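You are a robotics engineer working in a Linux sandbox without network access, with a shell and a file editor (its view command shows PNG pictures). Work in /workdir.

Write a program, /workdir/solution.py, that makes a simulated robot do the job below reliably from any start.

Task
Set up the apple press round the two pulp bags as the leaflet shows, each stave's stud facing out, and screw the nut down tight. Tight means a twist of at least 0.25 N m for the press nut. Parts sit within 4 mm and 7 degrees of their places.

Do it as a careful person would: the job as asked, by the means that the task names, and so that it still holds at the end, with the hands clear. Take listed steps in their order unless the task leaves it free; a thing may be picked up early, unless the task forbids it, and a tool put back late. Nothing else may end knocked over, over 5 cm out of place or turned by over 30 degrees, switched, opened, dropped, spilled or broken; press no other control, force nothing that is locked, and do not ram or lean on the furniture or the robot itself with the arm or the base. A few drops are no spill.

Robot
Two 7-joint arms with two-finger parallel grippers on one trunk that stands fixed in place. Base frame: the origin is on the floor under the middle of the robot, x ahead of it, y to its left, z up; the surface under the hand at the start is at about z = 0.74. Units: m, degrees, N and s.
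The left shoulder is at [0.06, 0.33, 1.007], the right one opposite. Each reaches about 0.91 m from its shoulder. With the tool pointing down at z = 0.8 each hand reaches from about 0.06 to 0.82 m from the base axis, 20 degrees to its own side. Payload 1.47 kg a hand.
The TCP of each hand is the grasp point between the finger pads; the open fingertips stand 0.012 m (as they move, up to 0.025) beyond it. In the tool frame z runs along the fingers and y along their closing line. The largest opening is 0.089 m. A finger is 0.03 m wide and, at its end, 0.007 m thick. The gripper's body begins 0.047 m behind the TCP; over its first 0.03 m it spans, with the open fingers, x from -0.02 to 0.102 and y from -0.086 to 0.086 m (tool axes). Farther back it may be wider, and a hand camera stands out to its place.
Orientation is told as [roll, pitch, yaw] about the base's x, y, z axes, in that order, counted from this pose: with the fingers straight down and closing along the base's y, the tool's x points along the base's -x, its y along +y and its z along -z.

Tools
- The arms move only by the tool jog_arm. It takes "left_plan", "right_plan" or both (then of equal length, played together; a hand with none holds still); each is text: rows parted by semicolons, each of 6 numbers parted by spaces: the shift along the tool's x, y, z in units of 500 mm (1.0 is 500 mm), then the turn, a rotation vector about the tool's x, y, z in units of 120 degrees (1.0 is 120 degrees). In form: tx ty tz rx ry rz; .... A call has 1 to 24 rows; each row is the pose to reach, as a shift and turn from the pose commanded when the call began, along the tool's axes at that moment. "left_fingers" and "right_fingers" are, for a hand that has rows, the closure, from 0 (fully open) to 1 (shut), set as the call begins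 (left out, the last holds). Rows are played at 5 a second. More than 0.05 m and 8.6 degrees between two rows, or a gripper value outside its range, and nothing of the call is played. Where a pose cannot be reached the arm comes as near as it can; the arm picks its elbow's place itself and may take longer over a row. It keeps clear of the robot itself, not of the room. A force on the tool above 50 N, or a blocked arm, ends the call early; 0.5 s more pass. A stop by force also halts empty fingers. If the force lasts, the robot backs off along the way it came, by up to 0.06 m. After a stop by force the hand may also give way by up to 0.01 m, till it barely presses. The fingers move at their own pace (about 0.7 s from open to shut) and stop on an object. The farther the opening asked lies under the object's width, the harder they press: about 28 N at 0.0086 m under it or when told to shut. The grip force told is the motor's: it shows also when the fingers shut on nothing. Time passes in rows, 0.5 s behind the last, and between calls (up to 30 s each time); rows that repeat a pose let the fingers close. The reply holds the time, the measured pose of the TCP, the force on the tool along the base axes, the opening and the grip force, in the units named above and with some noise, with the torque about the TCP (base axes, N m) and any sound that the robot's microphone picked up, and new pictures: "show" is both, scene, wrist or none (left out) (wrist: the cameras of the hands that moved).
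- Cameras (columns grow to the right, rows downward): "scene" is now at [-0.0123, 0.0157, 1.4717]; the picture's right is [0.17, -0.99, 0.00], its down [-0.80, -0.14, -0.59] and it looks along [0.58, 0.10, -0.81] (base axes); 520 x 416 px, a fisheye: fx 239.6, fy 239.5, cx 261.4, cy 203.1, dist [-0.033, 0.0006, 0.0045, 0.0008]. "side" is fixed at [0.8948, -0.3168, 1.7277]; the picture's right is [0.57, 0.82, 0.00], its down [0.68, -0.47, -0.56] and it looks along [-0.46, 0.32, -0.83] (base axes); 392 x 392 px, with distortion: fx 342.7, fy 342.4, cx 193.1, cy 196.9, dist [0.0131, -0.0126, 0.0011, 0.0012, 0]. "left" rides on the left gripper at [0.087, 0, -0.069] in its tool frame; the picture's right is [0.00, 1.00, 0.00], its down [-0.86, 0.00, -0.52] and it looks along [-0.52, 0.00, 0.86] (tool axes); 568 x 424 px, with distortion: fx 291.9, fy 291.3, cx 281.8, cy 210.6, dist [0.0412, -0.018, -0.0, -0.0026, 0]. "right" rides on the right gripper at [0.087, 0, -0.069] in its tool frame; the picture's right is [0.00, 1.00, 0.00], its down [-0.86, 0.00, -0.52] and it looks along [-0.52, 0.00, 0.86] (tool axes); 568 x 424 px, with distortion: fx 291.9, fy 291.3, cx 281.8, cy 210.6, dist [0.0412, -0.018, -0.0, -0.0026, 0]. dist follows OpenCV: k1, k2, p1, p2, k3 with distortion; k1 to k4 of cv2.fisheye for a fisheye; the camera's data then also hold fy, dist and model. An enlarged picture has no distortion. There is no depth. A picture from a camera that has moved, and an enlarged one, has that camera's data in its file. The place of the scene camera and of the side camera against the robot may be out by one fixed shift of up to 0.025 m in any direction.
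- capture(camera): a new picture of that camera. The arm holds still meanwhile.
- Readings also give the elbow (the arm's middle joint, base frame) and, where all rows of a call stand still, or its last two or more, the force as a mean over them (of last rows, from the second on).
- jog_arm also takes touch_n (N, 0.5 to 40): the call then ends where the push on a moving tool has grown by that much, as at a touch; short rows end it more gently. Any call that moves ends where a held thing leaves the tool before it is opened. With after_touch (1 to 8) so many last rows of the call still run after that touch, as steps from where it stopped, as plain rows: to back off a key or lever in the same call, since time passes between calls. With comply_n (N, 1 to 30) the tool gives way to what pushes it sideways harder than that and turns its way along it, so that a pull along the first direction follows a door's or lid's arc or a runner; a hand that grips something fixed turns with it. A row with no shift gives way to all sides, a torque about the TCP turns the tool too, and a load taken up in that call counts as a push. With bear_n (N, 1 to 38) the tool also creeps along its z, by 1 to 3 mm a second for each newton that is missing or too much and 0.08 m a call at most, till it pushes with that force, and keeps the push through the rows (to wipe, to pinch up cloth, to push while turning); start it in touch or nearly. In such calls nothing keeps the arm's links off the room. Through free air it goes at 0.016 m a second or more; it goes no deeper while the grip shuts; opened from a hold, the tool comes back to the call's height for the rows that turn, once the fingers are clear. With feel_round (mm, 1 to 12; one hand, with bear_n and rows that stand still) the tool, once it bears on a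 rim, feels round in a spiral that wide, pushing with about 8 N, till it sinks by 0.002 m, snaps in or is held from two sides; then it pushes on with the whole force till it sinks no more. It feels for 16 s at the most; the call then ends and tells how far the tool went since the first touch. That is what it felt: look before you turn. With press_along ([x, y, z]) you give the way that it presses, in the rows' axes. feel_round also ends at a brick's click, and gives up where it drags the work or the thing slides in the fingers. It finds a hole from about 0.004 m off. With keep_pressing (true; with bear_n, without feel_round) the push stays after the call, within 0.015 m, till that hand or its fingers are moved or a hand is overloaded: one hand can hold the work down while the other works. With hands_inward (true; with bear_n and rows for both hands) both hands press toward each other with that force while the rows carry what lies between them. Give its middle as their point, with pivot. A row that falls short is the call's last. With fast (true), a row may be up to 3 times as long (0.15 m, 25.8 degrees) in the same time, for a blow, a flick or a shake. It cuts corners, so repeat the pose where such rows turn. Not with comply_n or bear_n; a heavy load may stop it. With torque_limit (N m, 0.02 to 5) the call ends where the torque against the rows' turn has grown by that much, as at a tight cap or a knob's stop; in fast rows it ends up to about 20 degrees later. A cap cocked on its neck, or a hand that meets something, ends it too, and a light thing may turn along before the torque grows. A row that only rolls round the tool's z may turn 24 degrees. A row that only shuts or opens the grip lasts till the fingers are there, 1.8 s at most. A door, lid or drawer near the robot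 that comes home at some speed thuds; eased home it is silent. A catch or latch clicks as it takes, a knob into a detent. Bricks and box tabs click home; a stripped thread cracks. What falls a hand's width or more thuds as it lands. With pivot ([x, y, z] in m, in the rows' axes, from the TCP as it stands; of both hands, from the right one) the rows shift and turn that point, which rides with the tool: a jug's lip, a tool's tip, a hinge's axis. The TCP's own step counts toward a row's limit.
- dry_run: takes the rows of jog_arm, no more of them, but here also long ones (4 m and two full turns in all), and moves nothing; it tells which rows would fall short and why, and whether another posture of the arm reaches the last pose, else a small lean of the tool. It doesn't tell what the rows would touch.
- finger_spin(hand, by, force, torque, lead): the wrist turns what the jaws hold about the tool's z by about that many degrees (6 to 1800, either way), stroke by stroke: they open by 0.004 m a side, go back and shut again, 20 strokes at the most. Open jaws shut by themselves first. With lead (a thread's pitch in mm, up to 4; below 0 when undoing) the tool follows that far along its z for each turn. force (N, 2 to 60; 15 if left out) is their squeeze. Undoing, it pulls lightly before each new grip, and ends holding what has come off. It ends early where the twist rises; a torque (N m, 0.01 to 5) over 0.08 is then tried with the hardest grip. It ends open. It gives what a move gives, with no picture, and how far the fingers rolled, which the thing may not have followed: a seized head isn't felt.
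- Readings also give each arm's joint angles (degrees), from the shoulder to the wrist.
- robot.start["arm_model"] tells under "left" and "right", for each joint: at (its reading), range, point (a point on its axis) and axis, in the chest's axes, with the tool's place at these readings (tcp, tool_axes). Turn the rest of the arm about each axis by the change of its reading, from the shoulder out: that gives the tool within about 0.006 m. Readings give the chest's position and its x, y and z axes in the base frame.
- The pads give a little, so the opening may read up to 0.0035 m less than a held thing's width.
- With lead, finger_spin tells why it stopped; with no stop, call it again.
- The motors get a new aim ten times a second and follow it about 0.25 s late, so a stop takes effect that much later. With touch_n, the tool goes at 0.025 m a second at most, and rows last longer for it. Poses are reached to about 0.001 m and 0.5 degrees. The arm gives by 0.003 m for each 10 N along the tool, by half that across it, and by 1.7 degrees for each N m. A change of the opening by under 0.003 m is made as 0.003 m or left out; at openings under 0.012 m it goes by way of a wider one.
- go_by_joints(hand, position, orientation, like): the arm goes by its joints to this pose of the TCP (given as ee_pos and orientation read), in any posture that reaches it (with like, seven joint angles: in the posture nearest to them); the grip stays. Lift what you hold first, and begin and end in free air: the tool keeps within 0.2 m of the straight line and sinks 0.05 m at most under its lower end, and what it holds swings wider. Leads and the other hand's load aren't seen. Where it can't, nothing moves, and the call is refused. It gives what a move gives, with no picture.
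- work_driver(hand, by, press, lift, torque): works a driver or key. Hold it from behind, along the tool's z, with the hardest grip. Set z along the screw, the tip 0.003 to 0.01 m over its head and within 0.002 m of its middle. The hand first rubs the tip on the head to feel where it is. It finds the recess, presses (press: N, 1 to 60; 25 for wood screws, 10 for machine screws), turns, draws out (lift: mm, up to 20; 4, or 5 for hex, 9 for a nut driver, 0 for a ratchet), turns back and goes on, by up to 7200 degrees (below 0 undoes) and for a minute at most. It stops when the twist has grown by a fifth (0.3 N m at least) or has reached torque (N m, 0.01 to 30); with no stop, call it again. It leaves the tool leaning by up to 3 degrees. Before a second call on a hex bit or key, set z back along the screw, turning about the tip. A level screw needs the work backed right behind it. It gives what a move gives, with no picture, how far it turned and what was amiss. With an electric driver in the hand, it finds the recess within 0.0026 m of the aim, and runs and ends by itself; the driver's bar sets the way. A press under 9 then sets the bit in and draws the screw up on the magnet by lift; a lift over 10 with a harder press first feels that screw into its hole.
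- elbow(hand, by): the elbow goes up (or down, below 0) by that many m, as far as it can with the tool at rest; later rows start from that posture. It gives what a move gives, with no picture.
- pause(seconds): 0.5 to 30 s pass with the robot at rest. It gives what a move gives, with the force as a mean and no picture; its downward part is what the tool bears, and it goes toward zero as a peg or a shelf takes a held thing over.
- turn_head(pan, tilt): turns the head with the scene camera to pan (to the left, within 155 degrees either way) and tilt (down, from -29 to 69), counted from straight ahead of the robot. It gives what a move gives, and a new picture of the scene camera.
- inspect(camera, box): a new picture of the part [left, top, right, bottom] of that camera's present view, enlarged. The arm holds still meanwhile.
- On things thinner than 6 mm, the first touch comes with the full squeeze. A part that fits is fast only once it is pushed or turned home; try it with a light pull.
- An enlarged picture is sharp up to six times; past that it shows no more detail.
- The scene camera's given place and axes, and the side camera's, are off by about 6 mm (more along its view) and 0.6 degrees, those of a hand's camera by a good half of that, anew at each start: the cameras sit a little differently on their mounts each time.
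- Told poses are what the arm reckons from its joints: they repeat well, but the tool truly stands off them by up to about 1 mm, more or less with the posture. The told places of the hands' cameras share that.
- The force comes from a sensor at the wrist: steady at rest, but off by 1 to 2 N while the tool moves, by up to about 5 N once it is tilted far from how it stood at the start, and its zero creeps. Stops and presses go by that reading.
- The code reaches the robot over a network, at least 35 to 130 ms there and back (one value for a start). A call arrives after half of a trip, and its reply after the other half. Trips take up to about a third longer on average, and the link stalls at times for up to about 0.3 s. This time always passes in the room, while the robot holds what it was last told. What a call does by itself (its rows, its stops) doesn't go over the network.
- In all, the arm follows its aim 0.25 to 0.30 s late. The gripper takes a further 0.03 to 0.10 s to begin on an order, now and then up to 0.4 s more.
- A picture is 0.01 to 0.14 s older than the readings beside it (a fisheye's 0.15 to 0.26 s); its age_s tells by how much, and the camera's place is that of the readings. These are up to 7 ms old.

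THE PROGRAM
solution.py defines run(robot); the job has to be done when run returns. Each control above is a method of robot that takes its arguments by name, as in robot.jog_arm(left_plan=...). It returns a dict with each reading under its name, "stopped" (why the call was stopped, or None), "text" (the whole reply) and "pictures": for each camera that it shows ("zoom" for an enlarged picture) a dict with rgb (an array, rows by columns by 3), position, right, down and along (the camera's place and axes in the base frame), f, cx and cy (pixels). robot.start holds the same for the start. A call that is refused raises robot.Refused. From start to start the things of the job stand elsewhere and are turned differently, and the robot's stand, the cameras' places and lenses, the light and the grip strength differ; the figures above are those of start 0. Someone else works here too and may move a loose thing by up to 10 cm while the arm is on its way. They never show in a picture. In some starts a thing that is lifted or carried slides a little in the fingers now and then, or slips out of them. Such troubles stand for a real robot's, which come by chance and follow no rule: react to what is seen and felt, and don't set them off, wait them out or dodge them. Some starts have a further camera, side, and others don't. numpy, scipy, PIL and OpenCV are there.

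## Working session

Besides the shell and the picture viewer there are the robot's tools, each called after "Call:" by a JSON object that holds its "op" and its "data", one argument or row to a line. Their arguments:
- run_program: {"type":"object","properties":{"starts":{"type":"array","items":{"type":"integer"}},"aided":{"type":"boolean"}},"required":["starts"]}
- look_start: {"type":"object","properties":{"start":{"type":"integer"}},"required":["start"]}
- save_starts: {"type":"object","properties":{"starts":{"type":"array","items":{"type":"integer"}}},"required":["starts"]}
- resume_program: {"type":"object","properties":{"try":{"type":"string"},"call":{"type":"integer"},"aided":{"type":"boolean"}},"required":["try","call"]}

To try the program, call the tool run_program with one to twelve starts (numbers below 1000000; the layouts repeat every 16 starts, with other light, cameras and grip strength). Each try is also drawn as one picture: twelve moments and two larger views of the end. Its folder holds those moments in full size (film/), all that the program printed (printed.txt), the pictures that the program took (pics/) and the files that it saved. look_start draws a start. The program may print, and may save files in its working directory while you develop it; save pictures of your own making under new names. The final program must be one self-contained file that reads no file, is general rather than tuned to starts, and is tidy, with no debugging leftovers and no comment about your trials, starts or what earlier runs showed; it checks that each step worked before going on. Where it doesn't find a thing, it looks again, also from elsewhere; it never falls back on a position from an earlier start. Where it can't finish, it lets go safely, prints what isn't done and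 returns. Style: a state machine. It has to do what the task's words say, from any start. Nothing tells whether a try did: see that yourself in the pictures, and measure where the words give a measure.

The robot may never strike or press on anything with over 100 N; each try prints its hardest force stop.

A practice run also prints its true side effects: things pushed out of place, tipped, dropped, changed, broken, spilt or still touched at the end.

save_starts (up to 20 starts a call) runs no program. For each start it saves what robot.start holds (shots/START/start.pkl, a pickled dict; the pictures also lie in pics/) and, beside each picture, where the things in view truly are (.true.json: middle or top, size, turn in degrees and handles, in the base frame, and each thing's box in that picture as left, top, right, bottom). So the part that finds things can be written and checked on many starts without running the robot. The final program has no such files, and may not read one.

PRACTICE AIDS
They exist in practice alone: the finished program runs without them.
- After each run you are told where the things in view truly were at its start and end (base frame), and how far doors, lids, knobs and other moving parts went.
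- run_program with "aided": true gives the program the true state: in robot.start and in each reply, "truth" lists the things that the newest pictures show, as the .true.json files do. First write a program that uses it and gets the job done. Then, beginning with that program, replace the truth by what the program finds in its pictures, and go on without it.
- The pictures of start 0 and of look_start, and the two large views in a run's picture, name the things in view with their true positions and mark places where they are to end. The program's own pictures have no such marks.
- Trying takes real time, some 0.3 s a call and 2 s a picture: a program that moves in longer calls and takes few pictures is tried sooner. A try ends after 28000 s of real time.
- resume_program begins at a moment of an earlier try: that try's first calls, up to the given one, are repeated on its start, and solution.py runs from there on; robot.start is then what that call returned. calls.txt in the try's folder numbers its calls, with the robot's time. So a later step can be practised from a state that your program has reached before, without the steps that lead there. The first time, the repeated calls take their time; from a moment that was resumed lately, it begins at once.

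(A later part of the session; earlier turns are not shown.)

```bash
cd /workdir && cat src/i_job.py src/z_run.py; cat dev/dev_run.py dev/build.py; cat exp/hoop1.py
```

```text
# ---------------------------------------------------------------- the job

# Where the left camera looks from and at, counted from the press, and how it is turned; the right one mirrors it.
CLOSE_STATIONS = [((-0.03, 0.10, 0.33), 180), ((0.02, 0.06, 0.36), 70), ((-0.16, -0.04, 0.31), 220)]
WIDE_STATIONS = [((-0.15, 0.12, 0.43), (-0.18, 0.12, 0)), ((-0.04, 0.30, 0.43), (-0.06, 0.30, 0)),
                 ((0.12, 0.16, 0.43), (0.05, 0.18, 0)), ((0.02, 0.24, 0.43), (0.18, 0.16, 0)),
                 ((0.10, 0.50, 0.43), (0.08, 0.42, 0)), ((-0.15, 0.50, 0.43), (-0.18, 0.43, 0))]
SETBACKS_IN_A_ROW = 14
TIGHT, MOST_STROKES, NUT_CLEARANCE = 0.45, 24, 72 * MM


class State(enum.Enum):
    """Each state is run by the job's method of that name, which gives the next one."""

    FIND_PRESS = enum.auto()
    CALIBRATE = enum.auto()
    SURVEY = enum.auto()
    CHOOSE = enum.auto()
    LOOK = enum.auto()
    PICK = enum.auto()
    DRAG = enum.auto()
    CARRY = enum.auto()
    FIND_STUD = enum.auto()
    HAND_OVER = enum.auto()
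    SEAT = enum.auto()
    VERIFY = enum.auto()
    SET_DOWN = enum.auto()
    TIGHTEN = enum.auto()
    RECOVER = enum.auto()
    FINISH = enum.auto()
    DONE = enum.auto()


class Job:
    """The state machine. A state that fails raises a Setback, which leads to RECOVER."""

    def __init__(self, robot):
        self.bench = Bench()
        self.arms = left, right = Arm(robot, 'left', self.bench), Arm(robot, 'right', self.bench)
        left.other, right.other = right, left
        self.planner = Planner(self.bench, self.arms)
        self.plan, self.seats, self.unsure_spot = None, [], None
        self.setbacks = self.surveys = self.parts_seen = 0
        self.calibrated = self.tight = False

    def run(self, state=State.FIND_PRESS):
        while state is not State.DONE:
            try:
                state = getattr(self, state.name.lower())()
            except Setback as setback:
                print(f'{state.name}: {setback}')
                self.setbacks += 1
                state = State.RECOVER if self.setbacks <= SETBACKS_IN_A_ROW else State.FINISH

    @property
    def holder(self):
        return next((arm for arm in self.arms if arm.held), None)

    def open_steps(self):
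        """The leaflet's steps that are still to do, each with the seats that are left."""
        filled = [(part.kind, part.seat) for part in self.bench.parts]
        steps = [(kind, [seat for seat in seats if (kind, seat) not in filled]) for kind, seats in STEPS]
        return [(kind, seats) for kind, seats in steps if seats]

    def park(self):
        """Sends both arms home, beginning with one that has a way."""
        with contextlib.suppress(Setback):
            self.arms[0].go_home()
        for arm in self.arms[::-1]:
            arm.go_home()

    def sidestep(self):
        """A shift of the cameras that differs from each look round to the next."""
        self.surveys += 1
        return turn(Z, 137 * self.surveys)[:3, :3] @ [0.06, 0, -0.03] * (self.surveys > 2)

    def wide_views(self, arm, aside):
        middle, mirror = self.bench.press.pose[:3, 3], np.array([1, arm.sign, 1])
        return [arm.picture() for eye, target in WIDE_STATIONS
                if arm.aim(middle + mirror * (eye + aside), middle + mirror * (target + aside * [1, 1, 0]), 180)]

    def near_views(self, spot, aside):
        arm = self.arms[int(spot[1] < self.bench.press.pose[1, 3])]
        arm.ready_to_look()
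        spot = np.array([*spot[:2], TABLE + 0.02])
        return [arm.picture() for offset in level(circle(0.11, 3, 180), 0.36)
                if arm.aim(spot + offset * [1, arm.sign, 1] + aside, spot, 180)]

    def search(self, views, middle, reach):
        self.bench.survey(views, middle[:2] - reach, middle[:2] + reach)

    # ------------------------------------------------------------ finding things

    def find_press(self):
        self.park()
        aside, views = self.sidestep(), []
        for arm in self.arms:
            arm.ready_to_look()
            if not arm.aim(aside + [0.40, arm.sign * 0.28, 1.2], aside * [2, 3, 0] + [0.52, arm.sign * 0.03, TABLE], 180):
                raise Setback(f'the {arm.side} arm cannot look over the bench')
            views.append(arm.picture())
            arm.camera.learn_colours(views[-1:])
        found = self.bench.find_press(views)
        if found is None:
            raise Setback('the press base is not in sight')
        self.bench.parts = [Part(BASES, found)]
        return State.CALIBRATE

    def calibrate(self):
        """Measures the press and the cameras' mounts from many sides, and finds all the other things."""
        middle, aside, close, wide = self.bench.press.pose[:3, 3], self.sidestep(), [], []
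        for arm in self.arms[::-1]:
            arm.ready_to_look()
            close += [arm.picture(middle + 0.07 * Z, 0.125) for eye, yaw in CLOSE_STATIONS
                      if arm.aim(middle + np.multiply(eye, [1, arm.sign, 1]), middle + 0.07 * Z, arm.sign * yaw)]
            wide += self.wide_views(arm, aside)
        self.bench.press.pose, quality = calibrate(self.bench.press.pose, close + wide)
        if quality < 0.6:
            raise Setback('the pictures of the press base do not agree')
        for arm in self.arms:
            arm.camera.learn_colours([view for view in wide if view.camera is arm.camera])
        self.search(wide, middle + 0.03 * X, [0.38, 0.7])
        self.calibrated, self.parts_seen = True, len(self.bench.parts)
        return State.CHOOSE

    def survey(self):
        """Looks round the spot that is in doubt; over the whole bench if there is none or that doesn't help."""
        spot, self.unsure_spot, aside = self.unsure_spot, None, self.sidestep()
        if spot is not None:
            self.search(self.near_views(spot, aside / 2), spot, 0.24)
            return State.SURVEY if len(self.bench.parts) < self.parts_seen else State.CHOOSE
        views = []
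        for arm in self.arms:
            arm.ready_to_look()
            views += self.wide_views(arm, aside)
        self.bench.refind_press(views)
        self.search(views, self.bench.press.pose[:3, 3] + 0.03 * X, [0.38, 0.7])
        self.parts_seen = len(self.bench.parts)
        return State.CHOOSE

    # ------------------------------------------------------------ taking a part

    def choose(self):
        """Plans to take a part for the next step; else to draw one clear, or to lay aside what is next to one."""
        if not self.open_steps():
            return State.FINISH
        kind, self.seats = self.open_steps()[0]
        parts = self.bench.loose(kind)
        if not parts:
            raise Setback(f'no {kind.name} is in sight')
        self.plan = self.planner.pick(parts, self.seats)[1] or self.planner.drag(parts, self.seats)[1]
        if not self.plan:
            self.plan, self.seats = self.planner.pick(self.bench.neighbours(parts), [])[1], []
        if not self.plan:
            raise Setback(f'no {kind.name} can be reached')
        return State.LOOK

    def look(self):
        """Measures the chosen part from above it."""
        arm, part, tool, posture, way, opening = self.plan[:6]
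        arm.other.go_home()
        if arm.opening > opening + 3 * MM:
            arm.fingers(opening)
        arm.travel(way[:1], postures=[posture])
        before, view = part.pose, arm.picture(part.middle, part.shape.radius + 0.035)
        if not self.bench.refit(part, [view]):
            raise Setback(f'the {part.kind.name} is not where it was')
        distance, angle = apart(part.pose @ inverse(before) @ tool, tool)
        if distance > 12 * MM or angle > 12:
            return State.CHOOSE
        if isinstance(self.plan, Drag):
            return State.DRAG
        found = self.planner.approach(arm, part, self.plan.grasp, arm.trace([tool], arm.joints))
        if not found:
            raise Setback(f'the {part.kind.name} has less room than it seemed')
        self.plan = found[1]
        return State.PICK

    def pick(self):
        arm, part, _, _, way, opening, grasp = self.plan
        if arm.ease_in(way, opening) > 2.5 * MM:
            raise Setback(f'the fingers met something on their way to the {part.kind.name}')
        self.bench.vacated.append(part.middle[:2])
        arm.grip(part, grasp.width)
        arm.leave()
        return State.CARRY

    def drag(self):
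        arm, part, tool, _, way, opening, by = self.plan
        arm.ease_in(way, opening)
        if not arm.feel(raised(tool, -0.01), 3, 2 * MM):
            raise Setback(f'the fingers found no {part.kind.name} to draw')
        arm.play([arm.tool, *line(arm.tool, shift(by) @ arm.tool, 5 * MM)], bear_n=6)
        part.pose = shift(by) @ part.pose
        arm.leave()
        self.unsure_spot, self.setbacks = part.middle, self.setbacks + 1
        return State.SURVEY

    # ------------------------------------------------------------ bringing it to its seat

    def carry(self):
        """Decides how the part in hand gets to a seat."""
        arm, self.plan = self.holder, None
        part = arm.held
        if self.seats and (part.stud_seen or part.kind is not STAVES):
            self.plan = self.planner.seating(arm, part.kind, arm.hold, arm.width, self.seats, part)[1]
            if self.plan:
                return State.SEAT
        if self.seats and part.kind is STAVES:
            self.plan = self.planner.hand_over(arm, self.seats)[1]
            if self.plan:
                return State.HAND_OVER if part.stud_seen else State.FIND_STUD
        return State.SET_DOWN

    def present(self):
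        """Brings the stave to where it is to be passed."""
        giver, _, tool, posture = self.plan[:4]
        if not giver.is_at(tool):
            giver.other.go_home()
            giver.travel([tool], postures=[posture])

    def find_stud(self):
        """Lets the other camera look at the face of the stave that is likeliest to have the stud."""
        self.present()
        giver, part = self.plan[:2]
        sights = unit([(1, y, z) for y in (0, 0.6, -0.6) for z in (0.6, 0, -0.6)]) @ part.pose[:3, :3].T
        spots = place(part.pose, [STUD, STUD * [1, 1, -1]])
        hidden = [giver.body[0].hides(place(inverse(giver.tool), part.middle + 0.2 * sight),
                                      place(inverse(giver.tool), spots)) @ [3, 0.5] for sight in sights]
        giver.other.look(part.middle, sights, 0.2, np.array(hidden))
        view = giver.other.picture(part.middle, 0.07)
        giver.measure_load(view)
        find_stud(part, [view], [giver.body])
        giver.take(part, giver.width)
        if not part.stud_seen:
            raise Setback('the stud was not on the side that was looked at')
        return State.CARRY

    def hand_over(self):
        self.present()
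        giver, part, _, _, grasp, posture = self.plan
        taker, opening = giver.other, grasp.width + 2 * PASSING_SLACK
        if abs(taker.opening - opening) > 0.03:
            taker.fingers(opening)
        stand_off = backed(part.pose @ grasp.pose, STAND_OFF)
        taker.travel([stand_off], postures=[taker.trace([stand_off], posture)])
        giver.measure_load(taker.picture(part.middle, 0.07))
        tool = part.pose @ grasp.pose
        if not can_pass(inverse(giver.hold), giver.width, grasp) or apart(backed(tool, STAND_OFF), stand_off)[0] > 0.02:
            raise Setback('the stave has slid in the fingers')
        if taker.ease_in([backed(tool, STAND_OFF / 2), tool], opening) > 2.5 * MM:
            raise Setback('the fingers met something on their way to the stave')
        taker.grip(part, grasp.width)
        giver.fingers(giver.width + 2 * PASSING_SLACK)
        giver.move(backed(giver.tool, STAND_OFF))
        return State.CARRY

    def seat(self):
        """Lines the part up over its seat by a picture of both, and lowers it by feel."""
        arm, part, tool, posture, opening, seat, T = self.plan
        entry = part.kind.entry
        arm.other.go_home()
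        over = self.bench.press.pose @ T @ shift(entry) @ inverse(arm.hold)
        arm.travel([over], postures=[arm.trace([over], posture)])
        view = arm.picture((part.middle + place(self.bench.press.pose @ T, part.shape.middle)) / 2, part.shape.radius + 0.04)
        arm.measure_load(view)
        self.bench.refit_press(view)
        goal = self.bench.press.pose @ T
        tool = goal @ inverse(arm.hold)
        if Mover(arm.width, self.bench.bodies(part)).room(tool, MM) < 0:
            raise Setback(f'the {part.kind.name} has slid too far in the fingers')
        arm.move(raised(tool, entry[2]), speed=0.08)
        touched = arm.feel(raised(tool, -6 * MM), 5, 4 * MM)
        height = part.pose[2, 3] - goal[2, 3]
        if not touched or height > 2.5 * MM:
            arm.move(raised(arm.tool, entry[2] - height), speed=0.08)
            raise Setback(f'the {part.kind.name} stopped {height / MM:.0f} mm over its seat')
        part.seat = seat
        if part.kind is NUTS:
            return State.TIGHTEN
        arm.release(opening)
        part.pose = goal
        arm.leave()
        return State.VERIFY

    def verify(self):
        """Checks that the part has stayed in its seat."""
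        arm, part = self.plan[:2]
        goal, views = part.pose, [arm.picture(part.middle, part.shape.radius + 0.02)]
        if not self.bench.is_seated(part, goal, views):
            for sight in level(circle(0.35, 2, 90), 1):
                arm.look(part.middle, [sight], 0.26)
                views.append(arm.picture(part.middle, part.shape.radius + 0.03))
            if not self.bench.is_seated(part, goal, views):
                part.seat = None
                raise Setback(f'the {part.kind.name} does not sit right')
        self.plan, self.setbacks = None, 0
        return State.CHOOSE

    def set_down(self):
        """Lays the part in hand on a free spot."""
        arm = self.holder
        self.setbacks += 1
        self.plan = self.planner.clearing(arm, self.seats)[1]
        if not self.plan:
            raise Setback(f'there is no free spot for the {arm.held.kind.name}')
        _, part, tool, posture, opening = self.plan[:5]
        arm.other.go_home()
        arm.travel([raised(tool, 0.03)], postures=[arm.trace([raised(tool, 0.03)], posture)])
        arm.feel(raised(tool, -0.02), 4)
        arm.release(opening)
        arm.leave()
        self.plan, self.unsure_spot = None, part.middle
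        return State.SURVEY

    def tighten(self):
        """Screws the nut down by half turns, and takes it anew after each."""
        arm, nut = self.plan[:2]
        first = arm.tool
        for stroke in range(MOST_STROKES):
            before = arm.tool
            stopped = arm.play([before @ T for T in STROKE] + [before @ STROKE[-1]], bear_n=4, torque_limit=TIGHT)
            note('   stroke', stroke, mm(inverse(before) @ arm.tool), (nut.pose[2, 3] - TABLE) / MM, arm.force, arm.moment, arm.opening)
            if stopped or arm.moment[2] > TIGHT:
                break
            arm.release(NUT_CLEARANCE)
            back = raised(first, arm.tool[2, 3] - first[2, 3])
            arm.play([back @ T for T in STROKE[::-1]])
            arm.grip(nut, arm.width)
            note('   regrip', arm.force, arm.moment)
        arm.call('pause', seconds=0.5)
        note('   held', arm.force, arm.moment)
        self.tight = True
        arm.release(NUT_CLEARANCE)
        arm.leave()
        return State.FINISH

    # ------------------------------------------------------------ after a setback, and at the end

    def recover(self):
        """Gets both hands into free air, and goes on with what is held or with a fresh look."""
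        if self.plan:
            self.planner.failed.append(self.plan.tool)
            self.plan, self.unsure_spot = None, self.plan.part.middle
        self.arms[0].call('pause', seconds=0.5)
        for arm in sorted(self.arms, key=lambda arm: arm.held is not None):
            arm.leave()
        if self.holder:
            self.unsure_spot = None
            return State.SET_DOWN if self.setbacks % 5 == 0 else State.CARRY
        return State.SURVEY if self.calibrated else State.FIND_PRESS

    def finish(self):
        """Lets go of what is held, gets the hands clear, and tells what isn't done."""
        self.seats = []
        with contextlib.suppress(Setback):
            if self.holder:
                self.set_down()
        with contextlib.suppress(Setback):
            if arm := self.holder:
                arm.feel(raised(arm.tool, TABLE - arm.tool[2, 3]), 4)
                arm.release(arm.width + 0.01)
        for step in (*(arm.leave for arm in self.arms), self.park):
            with contextlib.suppress(Setback):
                step()
        left = [f'{len(seats)} x {kind.name} not set' for kind, seats in self.open_steps()]
        left += [] if self.tight else ['nut not tight']
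        print('Not done: ' + ', '.join(left) + '.' if left else 'The press is set up and the nut is tight.')
        return State.DONE


def run(robot):
    Job(robot).run()


# ---- development harness (not part of the final program)
import base64, io, pickle, time, traceback, zlib
np.set_printoptions(precision=2, suppress=True, linewidth=220)
RESUME = None
STOP_AFTER = None
LOG = []


class Tap:
    def __init__(self, robot, n=0):
        self.robot, self.n, self.t, self.replies = robot, n, robot.start['t'], {}
        self.start, self.Refused = robot.start, robot.Refused

    def __getattr__(self, name):
        def call(**kw):
            try:
                r = getattr(self.robot, name)(**kw)
            except self.Refused as e:
                note('   REFUSED', name, e); self.replies.setdefault(('refused', self.n), []).append((name, str(e))); raise
            self.n += 1; self.t = r.get('t', self.t)
            self.replies[self.n] = (name, kw, {k: v for k, v in r.items() if k != 'pictures'}, list(r.get('pictures') or {}))
            if r.get('stopped'): note('   stop', self.n, r['stopped'][:150])
            if 'sound' in r.get('text', '') or 'heard' in r.get('text', ''): note('   SOUND', self.n, [l for l in r['text'].splitlines() if 'sound' in l or 'heard' in l])
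            return r
        return call


def note(*a):
    line = ' '.join(str(round(float(x), 3)) if isinstance(x, (float, np.floating)) else str(x) for x in a)
    LOG.append(line)
    with open('log.txt', 'a') as f: f.write(line + '\n')


def mm(T):
    x = untwist(T); return np.r_[x[:3] * 1000, np.degrees(x[3:])].round(1)


def _statics():
    out = {}
    for k in KINDS:
        out[id(k)] = ('kind', k.name); out[id(k.shape)] = ('shape', k.name)
        for i, g in enumerate(k.grasps): out[id(g)] = ('grasp', k.name, i)
    return out


def freeze(job):
    st = _statics()
    class P(pickle.Pickler):
        def persistent_id(self, o):
            if o is job.arms[0].robot: return ('robot',)
            if isinstance(o, type) and globals().get(o.__name__) is o: return ('class', o.__name__)
            return st.get(id(o))
    f = io.BytesIO(); P(f).dump(job); return zlib.compress(f.getvalue())


def thaw(data, robot):
    kinds = {k.name: k for k in KINDS}
    class U(pickle.Unpickler):
        def persistent_load(self, p):
            if p[0] == 'robot': return robot
            if p[0] == 'class': return globals()[p[1]]
            k = kinds[p[1]]
            return k if p[0] == 'kind' else k.shape if p[0] == 'shape' else k.grasps[min(p[2], len(k.grasps) - 1)]
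    return U(io.BytesIO(zlib.decompress(data))).load()


def tell_plan(p):
    if p is None: return ''
    s = f'{type(p).__name__} {p.arm.side[0]} {p.part.kind.name} at {(p.part.middle*1000).round().astype(int)} tip {(place(inverse(p.part.pose), p.tool[:3,3])*1000).round().astype(int) if type(p).__name__ in ("Pick","Drag") else (p.tool[:3,3]*1000).round().astype(int)} z {p.tool[:3,2]}'
    for k in ('opening', 'seat', 'by'):
        if hasattr(p, k): s += f' {k} {np.round(getattr(p, k), 3) if getattr(p, k) is not None else None}'
    if hasattr(p, 'way'): s += f' way {len(p.way)}'
    return s


SNAPS, FITS = [], []


def _wrap_state(name):
    inner = getattr(Job, name)
    def state(self):
        tap = self.arms[0].robot
        SNAPS.append((tap.n, name, freeze(self)))
        note(f'[{tap.n} t={tap.t:.0f} cpu={time.process_time():.0f}]', name.upper(), tell_plan(self.plan) if name in ('look', 'find_stud', 'hand_over', 'seat') else '')
        if STOP_AFTER and STOP_AFTER(self, name): return State.DONE
        try:
            return inner(self)
        except Setback as e:
            note('   SETBACK', e); raise
    setattr(Job, name, state)


for _s in State:
    if _s is not State.DONE: _wrap_state(_s.name.lower())


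def _wrap(owner, name, tell):
    inner = owner[name] if isinstance(owner, dict) else getattr(owner, name)
    def f(*a, **k):
        first = len(FITS); before = tell(*a) if tell else None
        try:
            r = inner(*a, **k)
        except Setback:
            r = 'setback'; raise
        finally:
            best = max(FITS[first:], key=lambda f: f.merit, default=None)
            if before: before(locals().get('r'), best)
            del FITS[first:]
        return r
    owner.__setitem__(name, f) if isinstance(owner, dict) else setattr(owner, name, f)


_fit_init = Fit.__init__
def _fit(self, *a, **k):
    _fit_init(self, *a, **k); FITS.append(self)
Fit.__init__ = _fit


def _moved(label, part):
    T = part.pose
    return lambda r, f: note('  ', label, part.kind.name, r if r is not None else '', *(('q', f.quality, 'c', f.cover, 'n', f.count, mm(inverse(T) @ f.pose)) if f else ()))


def _parts(b):
    def tell(r, f):
        note('   found', ' '.join(f'{k.name[:5]}:{len(b.of(k))}' for k in KINDS), 'MISSING ' + ','.join(k.name for k in KINDS if b.missing(k)) if any(map(b.missing, KINDS)) else '')
    return tell


_wrap(Bench, 'refit', lambda b, p, v: _moved('refit', p) if len(v) == 1 else (lambda r, f, m=_moved('refit', p): r or m(r, f)))
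_wrap(Bench, 'refit_press', lambda b, *a: _moved('press', b.press))
_wrap(Bench, 'is_seated', lambda b, p, *a: _moved('seated', p))
_wrap(Bench, 'survey', lambda b, *a: _parts(b))
_wrap(Arm, 'measure_load', lambda a, v: _moved('load', a.held))
_wrap(Arm, 'grip', lambda a, p, w: lambda r, f: note('   grip', a.opening * 1000, a.force, a.other.force))
_wrap(Arm, 'feel', lambda a, g, *k: lambda r, f: note('   feel', r, mm(inverse(g) @ a.tool), a.force, a.moment))
_wrap(Arm, 'ease_in', lambda a, w, o: lambda r, f: note('   ease', mm(inverse(w[-1]) @ a.tool), a.force))
_wrap(globals(), 'calibrate', lambda p, v: lambda r, f: note('   calibrate', r[1], r[0][:3, 3] * 1000, heading(r[0]), *[mm(inverse(c.told) @ c.mount) for c in dict.fromkeys(w.camera for w in v)]))
_wrap(globals(), 'find_stud', lambda s, v, b: (lambda r, f, T=s.pose: note('   stud', s.stud_seen, 'flip', round(apart(T, s.pose)[1]), [m and round(float(m), 2) for m in (stud_mark(s.pose @ t, v[0], b) for t in STAVE_TWINS)])) if len(v) == 1 else None)


def run(robot):
    if RESUME:
        n, name, data = pickle.loads(base64.b85decode(RESUME))
        tap = Tap(robot, n); job = thaw(data, tap); state = State[name.upper()]
    else:
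        tap = Tap(robot); job = Job(tap); state = State.FIND_PRESS
    try:
        job.run(state)
    except Exception:
        note(traceback.format_exc()); print(traceback.format_exc()[-1200:])
    finally:
        note('END', tap.n, tap.t, time.process_time())
        SNAPS.append((tap.n, 'finish', freeze(job)))
        pickle.dump(dict(snaps=SNAPS, replies=tap.replies), open('trace.pkl', 'wb'))
    return job
"""build.py [final] [exp.py] [resume=RUN:CALL[:state]]: joins src parts into solution.py"""
import sys,glob,pickle,base64
parts=sorted(glob.glob('/workdir/src/[a-y]_*.py'))
parts+=['/workdir/src/z_run.py'] if 'final' in sys.argv else ['/workdir/dev/dev_run.py']+[a for a in sys.argv[1:] if a.endswith('.py')]
s=''.join(open(f).read() for f in parts)
for a in sys.argv[1:]:
    if a.startswith('resume='):
        run,n,*name=a[7:].split(':')
        snaps=pickle.load(open(glob.glob(f'/workdir/runs/{run}*/trace.pkl')[0],'rb'))['snaps']
        snap=[x for x in snaps if x[0]==int(n)]
        snap=([x for x in snap if name and x[1]==name[0]] or snap)[0]
        snap=(snap[0],name[0] if name else snap[1],snap[2]); print('resume at',snap[:2])
        s=s.replace('RESUME = None','RESUME = %r'%base64.b85encode(pickle.dumps(snap)))
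compile(s,'solution.py','exec')
open('/workdir/solution.py','w').write(s); print(len(s.splitlines()),'lines')


_seat = Job.seat


def _hoop_seat(self):
    arm, part, tool, posture, opening, seat, T = self.plan
    if part.kind is not HOOPS:
        return _seat(self)
    entry = part.kind.entry
    over = self.bench.press.pose @ T @ shift(entry) @ inverse(arm.hold)
    arm.travel([over], postures=[arm.trace([over], posture)])
    view = arm.picture((part.middle + place(self.bench.press.pose @ T, part.shape.middle)) / 2, part.shape.radius + 0.04)
    arm.measure_load(view)
    self.bench.refit_press(view)
    goal = self.bench.press.pose @ T
    mid = goal[:3, 3]
    eye = arm.other
    eye.look(mid, [(-1, 0.0, 0.45), (-1, 0.4, 0.45), (-1, 0.4, 0.8), (-1, 0.8, 0.8)], 0.26, np.arange(4))
    v = eye.picture(mid + 0.02 * Z, 0.1)
    arm.measure_load(v)
    tool = goal @ inverse(arm.hold)
    arm.move(raised(tool, entry[2]), speed=0.08)
    arm.feel(raised(tool, 6 * MM), 3, 3 * MM)
    arm.call('pause', seconds=0.5); free = arm.force[2]
    eye.picture(mid, 0.09)
    for h in np.arange(5, -4.1, -1):
        arm.play([raised(tool, h * MM)] * 3)
        note('   h', h, (part.pose[2, 3] - goal[2, 3]) / MM, arm.force, arm.moment)
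        if h in (2, 0):
            eye.picture(mid, 0.09)
        if arm.force[2] - free > 1.5:
            break
    eye.picture(mid, 0.09)
    part.seat = seat
    arm.release(opening)
    eye.picture(mid, 0.09)
    part.pose = goal
    arm.leave()
    eye.picture(mid, 0.09)
    eye.go_home()
    return State.VERIFY


Job.seat = _hoop_seat
STOP_AFTER = lambda job, name: job.setbacks > 3
```

```bash
cd /workdir; ls runs; ls tmp | head -80; cat dev/snap.py dev/pics.py dev/lg.sh
```

```text
002_start0
003_start0
004_start0
005_start0
006_start16
006_start17
006_start18
006_start19
007_start20
007_start21
007_start22
007_start23
007_start24
007_start25
007_start26
007_start27
007_start28
007_start29
007_start30
007_start31
008_start0
009_start0
010_start0
011_start0
012_start0
012_start3
013_start3
a.png
all.py
b.png
ba.py
c.png
cal.pkl
cal.py
col.py
d.png
d1.py
d2.py
d3.py
d4.py
delta0.pkl
det16.pkl
det17.pkl
det18.pkl
det19.pkl
det20.pkl
det21.pkl
det22.pkl
det23.pkl
det24.pkl
det25.pkl
det26.pkl
det27.pkl
det28.pkl
det29.pkl
det30.pkl
det31.pkl
e.png
f.png
f1.py
f2.py
f3.py
g.png
l1.py
l2.py
l3.py
lab.pkl
lab.py
leaf.pkl
m1.py
m16.out
m17.out
m2.py
m3.py
meas.py
mock
mont.py
o1
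o2
r1.py
r2.py
r3.py
s1.py
s2.py
s3.py
s4.py
t1.py
top.txt
v1.py
v2.py
v3.py
v4.py
"""helpers to look into a snapshot: job=snap('tmp/mock/16',66,'seat')"""
import sys,os; sys.path.insert(0,'/workdir/dev')
exec(compile(open('/workdir/dev/lib.py').read(),'/workdir/dev/lib.py','exec'))
exec(compile(open('/workdir/dev/dev_run.py').read(),'/workdir/dev/dev_run.py','exec'))
def note(*a): print(*[round(float(x),3) if isinstance(x,(float,np.floating)) else x for x in a])
def folder(d): return d if os.path.isdir(d) else glob.glob(f'/workdir/runs/{d}*')[0]
def trace(d): return pickle.load(open(folder(d)+'/trace.pkl','rb'))
def snap(d,n,name=None):
    sn=[x for x in trace(d)['snaps'] if x[0]==n and name in (None,x[1])][0]
    return thaw(sn[2],None)
from tools import pic_files
@functools.cache
def _tr(d): return trace(d)
def readings(d,n):
    R=_tr(d)['replies']
    while 'left_opening' not in R[n][2]: n-=1
    return R[n][2]
def view(d,n,job):
    kw=_tr(d)['replies'][n][1]; r=readings(d,n); arm=job.arms[kw['camera']=='right']
    return View(load(pic_files(folder(d))[n]),arm.camera,tool_of(r,arm.side),r[arm.side+'_opening'])
def over(v,items,k=2,r=1.,blockers=()):
    im=cv2.resize(v.rgb,None,fx=k,fy=k,interpolation=cv2.INTER_CUBIC)
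    for i,(sh,T) in enumerate(items): draw(im,v,sh,T,[(0,255,255),(0,255,0),(255,0,255)][i%3],k,blockers,r)
    return im
"""pics.py RUN n n-n... [cols=3] [k=scale]: montage of a run's pictures (by call number) into tmp/a.png"""
import sys,glob; sys.path.insert(0,'/workdir/dev')
from tools import *
d=glob.glob(f'/workdir/runs/{sys.argv[1]}*')[0]; cols=3; ims=[]; k=1; fs=pic_files(d)
for a in sys.argv[2:]:
    if a.startswith('cols='): cols=int(a[5:]); continue
    if a.startswith('k='): k=float(a[2:]); continue
    lo,hi=(list(map(int,a.split('-')))*2)[:2]
    for n,f in fs.items():
        if lo<=n<=hi:
            im=load(f)['rgb']; im=cv2.resize(im,None,fx=k,fy=k,interpolation=cv2.INTER_AREA) if k!=1 else im
            cv2.putText(im,str(n),(5,20),0,.6,(0,255,255),2); ims.append(im)
save('a',grid(ims,min(cols,len(ims))))
#!/bin/bash
# lg.sh RUN [from to]: compact log
d=$(ls -d /workdir/runs/$1* 2>/dev/null | head -1); [ -d "$1" ] && d=$1
awk -v a=${2:-0} -v b=${3:-99999} '/^\[[0-9]+ /{n=substr($1,2)+0} n>=a&&n<=b' $d/log.txt | grep -v "force on the tool changed by as much\|stop [0-9]* touch\|\] CARRY\|\] CHOOSE\|\] PICK\|\] VERIFY\|\] RECOVER" | sed 's/np.float64//g; s/  */ /g; s/\[ /[/g; s/ c 0.0 n/ n/; s/ cpu=/,/; s/ opening / o/' | cut -c1-${W:-170}
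```

```bash
cd /workdir && cat runs/013_start3/log.txt | cut -c1-220 | head -60; ls runs/013_start3 runs/013_start3/pics | head -70
```

```text
   load hoop  q 0.728 c 0.0 n 66 [ 0.1  0.4 -0.1  0.6  0.2  0.7]
   press press base  q 0.817 c 0.0 n 291 [ 0.1 -0.2  0.2  0.  -0.  -0.1]
   load hoop  q 0.741 c 0.0 n 231 [ 0.2  0.8 -2.1  1.  -0.5  0.2]
   feel False [-0.1  0.1  0.2  0.5 -0.3 -0. ] [ 0.3 -0.7 -2.1] [ 0.32  0.07 -0.01]
   h 5.0 4.546 [ 0.1 -0.5 -1.9] [ 0.3   0.05 -0.02]
   h 4.0 4.901 [ 0.5 -0.5 -2.1] [ 0.3   0.1  -0.02]
   h 3.0 2.968 [ 0.6 -0.4 -2.2] [ 0.29  0.11 -0.02]
   h 2.0 1.721 [ 0.4 -0.7 -2.2] [ 0.33  0.09 -0.02]
   h 1.0 0.85 [ 0.4 -0.4 -1.6] [ 0.28  0.06 -0.01]
   h 0.0 0.706 [ 0.6 -0.4 -0.6] [ 0.27  0.05 -0.01]
[522 t=993 cpu=3] VERIFY 
   seated hoop False q 0.337 c 0.0 n 173 [-0.1  0.1  0.6  0.4  0.9 -0.9]
   seated hoop False q 0.391 c 0.0 n 561 [ 0.3 -0.4 -0.2  0.6  0.6 -0.6]
   SETBACK the hoop does not sit right
[527 t=996 cpu=3] RECOVER 
[528 t=998 cpu=3] SURVEY 
   found press:1 leafl:1 rack:2 bag:2 tray:1 bridg:1 hoop:1 washe:1 nut:1 half :2 stave:10 
[536 t=1009 cpu=4] CHOOSE 
[536 t=1009 cpu=6] LOOK Pick l hoop at [ 485 -100  869] tip [ 0 91 27] z [-0. -0. -1.] opening 0.027 way 2
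   refit hoop False q 0.458 c 0.381 n 98 [-3.8 -1.4  0.1  0.   0.  25.2]
   SETBACK the hoop is not where it was
[539 t=1016 cpu=7] RECOVER 
[540 t=1018 cpu=7] SURVEY 
   found press:1 leafl:1 rack:2 bag:2 tray:1 bridg:1 hoop:1 washe:1 nut:1 half :2 stave:10 
[547 t=1028 cpu=8] CHOOSE 
[547 t=1028 cpu=10] LOOK Pick l hoop at [ 485 -100  869] tip [  0 -91  27] z [-0. -0. -1.] opening 0.027 way 2
   refit hoop False q 0.349 c 0.215 n 179 [  0.5  -1.3  -0.3  -0.   -0.  169.7]
   SETBACK the hoop is not where it was
[551 t=1036 cpu=11] RECOVER 
[552 t=1038 cpu=11] SURVEY 
   found press:1 leafl:1 rack:2 bag:2 tray:1 bridg:1 hoop:1 washe:1 nut:1 half :2 stave:10 
[559 t=1047 cpu=12] CHOOSE 
[559 t=1047 cpu=14] LOOK Pick r hoop at [ 485 -100  869] tip [  0 -91  27] z [-0. -0. -1.] opening 0.027 way 2
   refit hoop False q 0.338 c 0.221 n 74 [-1.7  3.8 -0.   0.   0.   0.6]
   SETBACK the hoop is not where it was
[562 t=1055 cpu=14] RECOVER 
END 562 1055.3 14.429
runs/013_start3:
calls.txt
film
film.png
log.txt
pics
printed.txt
solution.py
trace.pkl

runs/013_start3/pics:
554_zoom.json
554_zoom.png
558_zoom.json
558_zoom.png
562_zoom.json
562_zoom.png
567_zoom.json
567_zoom.png
570_zoom.json
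570_zoom.png
571_zoom.json
571_zoom.png
573_zoom.json
573_zoom.png
575_zoom.json
575_zoom.png
578_zoom.json
578_zoom.png
580_zoom.json
580_zoom.png
582_zoom.json
582_zoom.png
587_left.json
587_left.png
589_left.json
589_left.png
591_left.json
591_left.png
594_zoom.json
594_zoom.png
599_left.json
599_left.png
601_left.json
601_left.png
603_left.json
603_left.png
607_zoom.json
607_zoom.png
611_left.json
611_left.png
613_left.json
613_left.png
615_left.json
615_left.png
618_zoom.json
618_zoom.png
```

```bash
cd /workdir && python3 dev/pics.py 013 498-526 cols=3 && ls start0/pics && cat runs/013_start3/printed.txt | head -30
```

```text
000_left.json
000_left.png
000_right.json
000_right.png
000_scene.json
000_scene.png
000_side.json
000_side.png
VERIFY: the hoop does not sit right
LOOK: the hoop is not where it was
LOOK: the hoop is not where it was
LOOK: the hoop is not where it was
```

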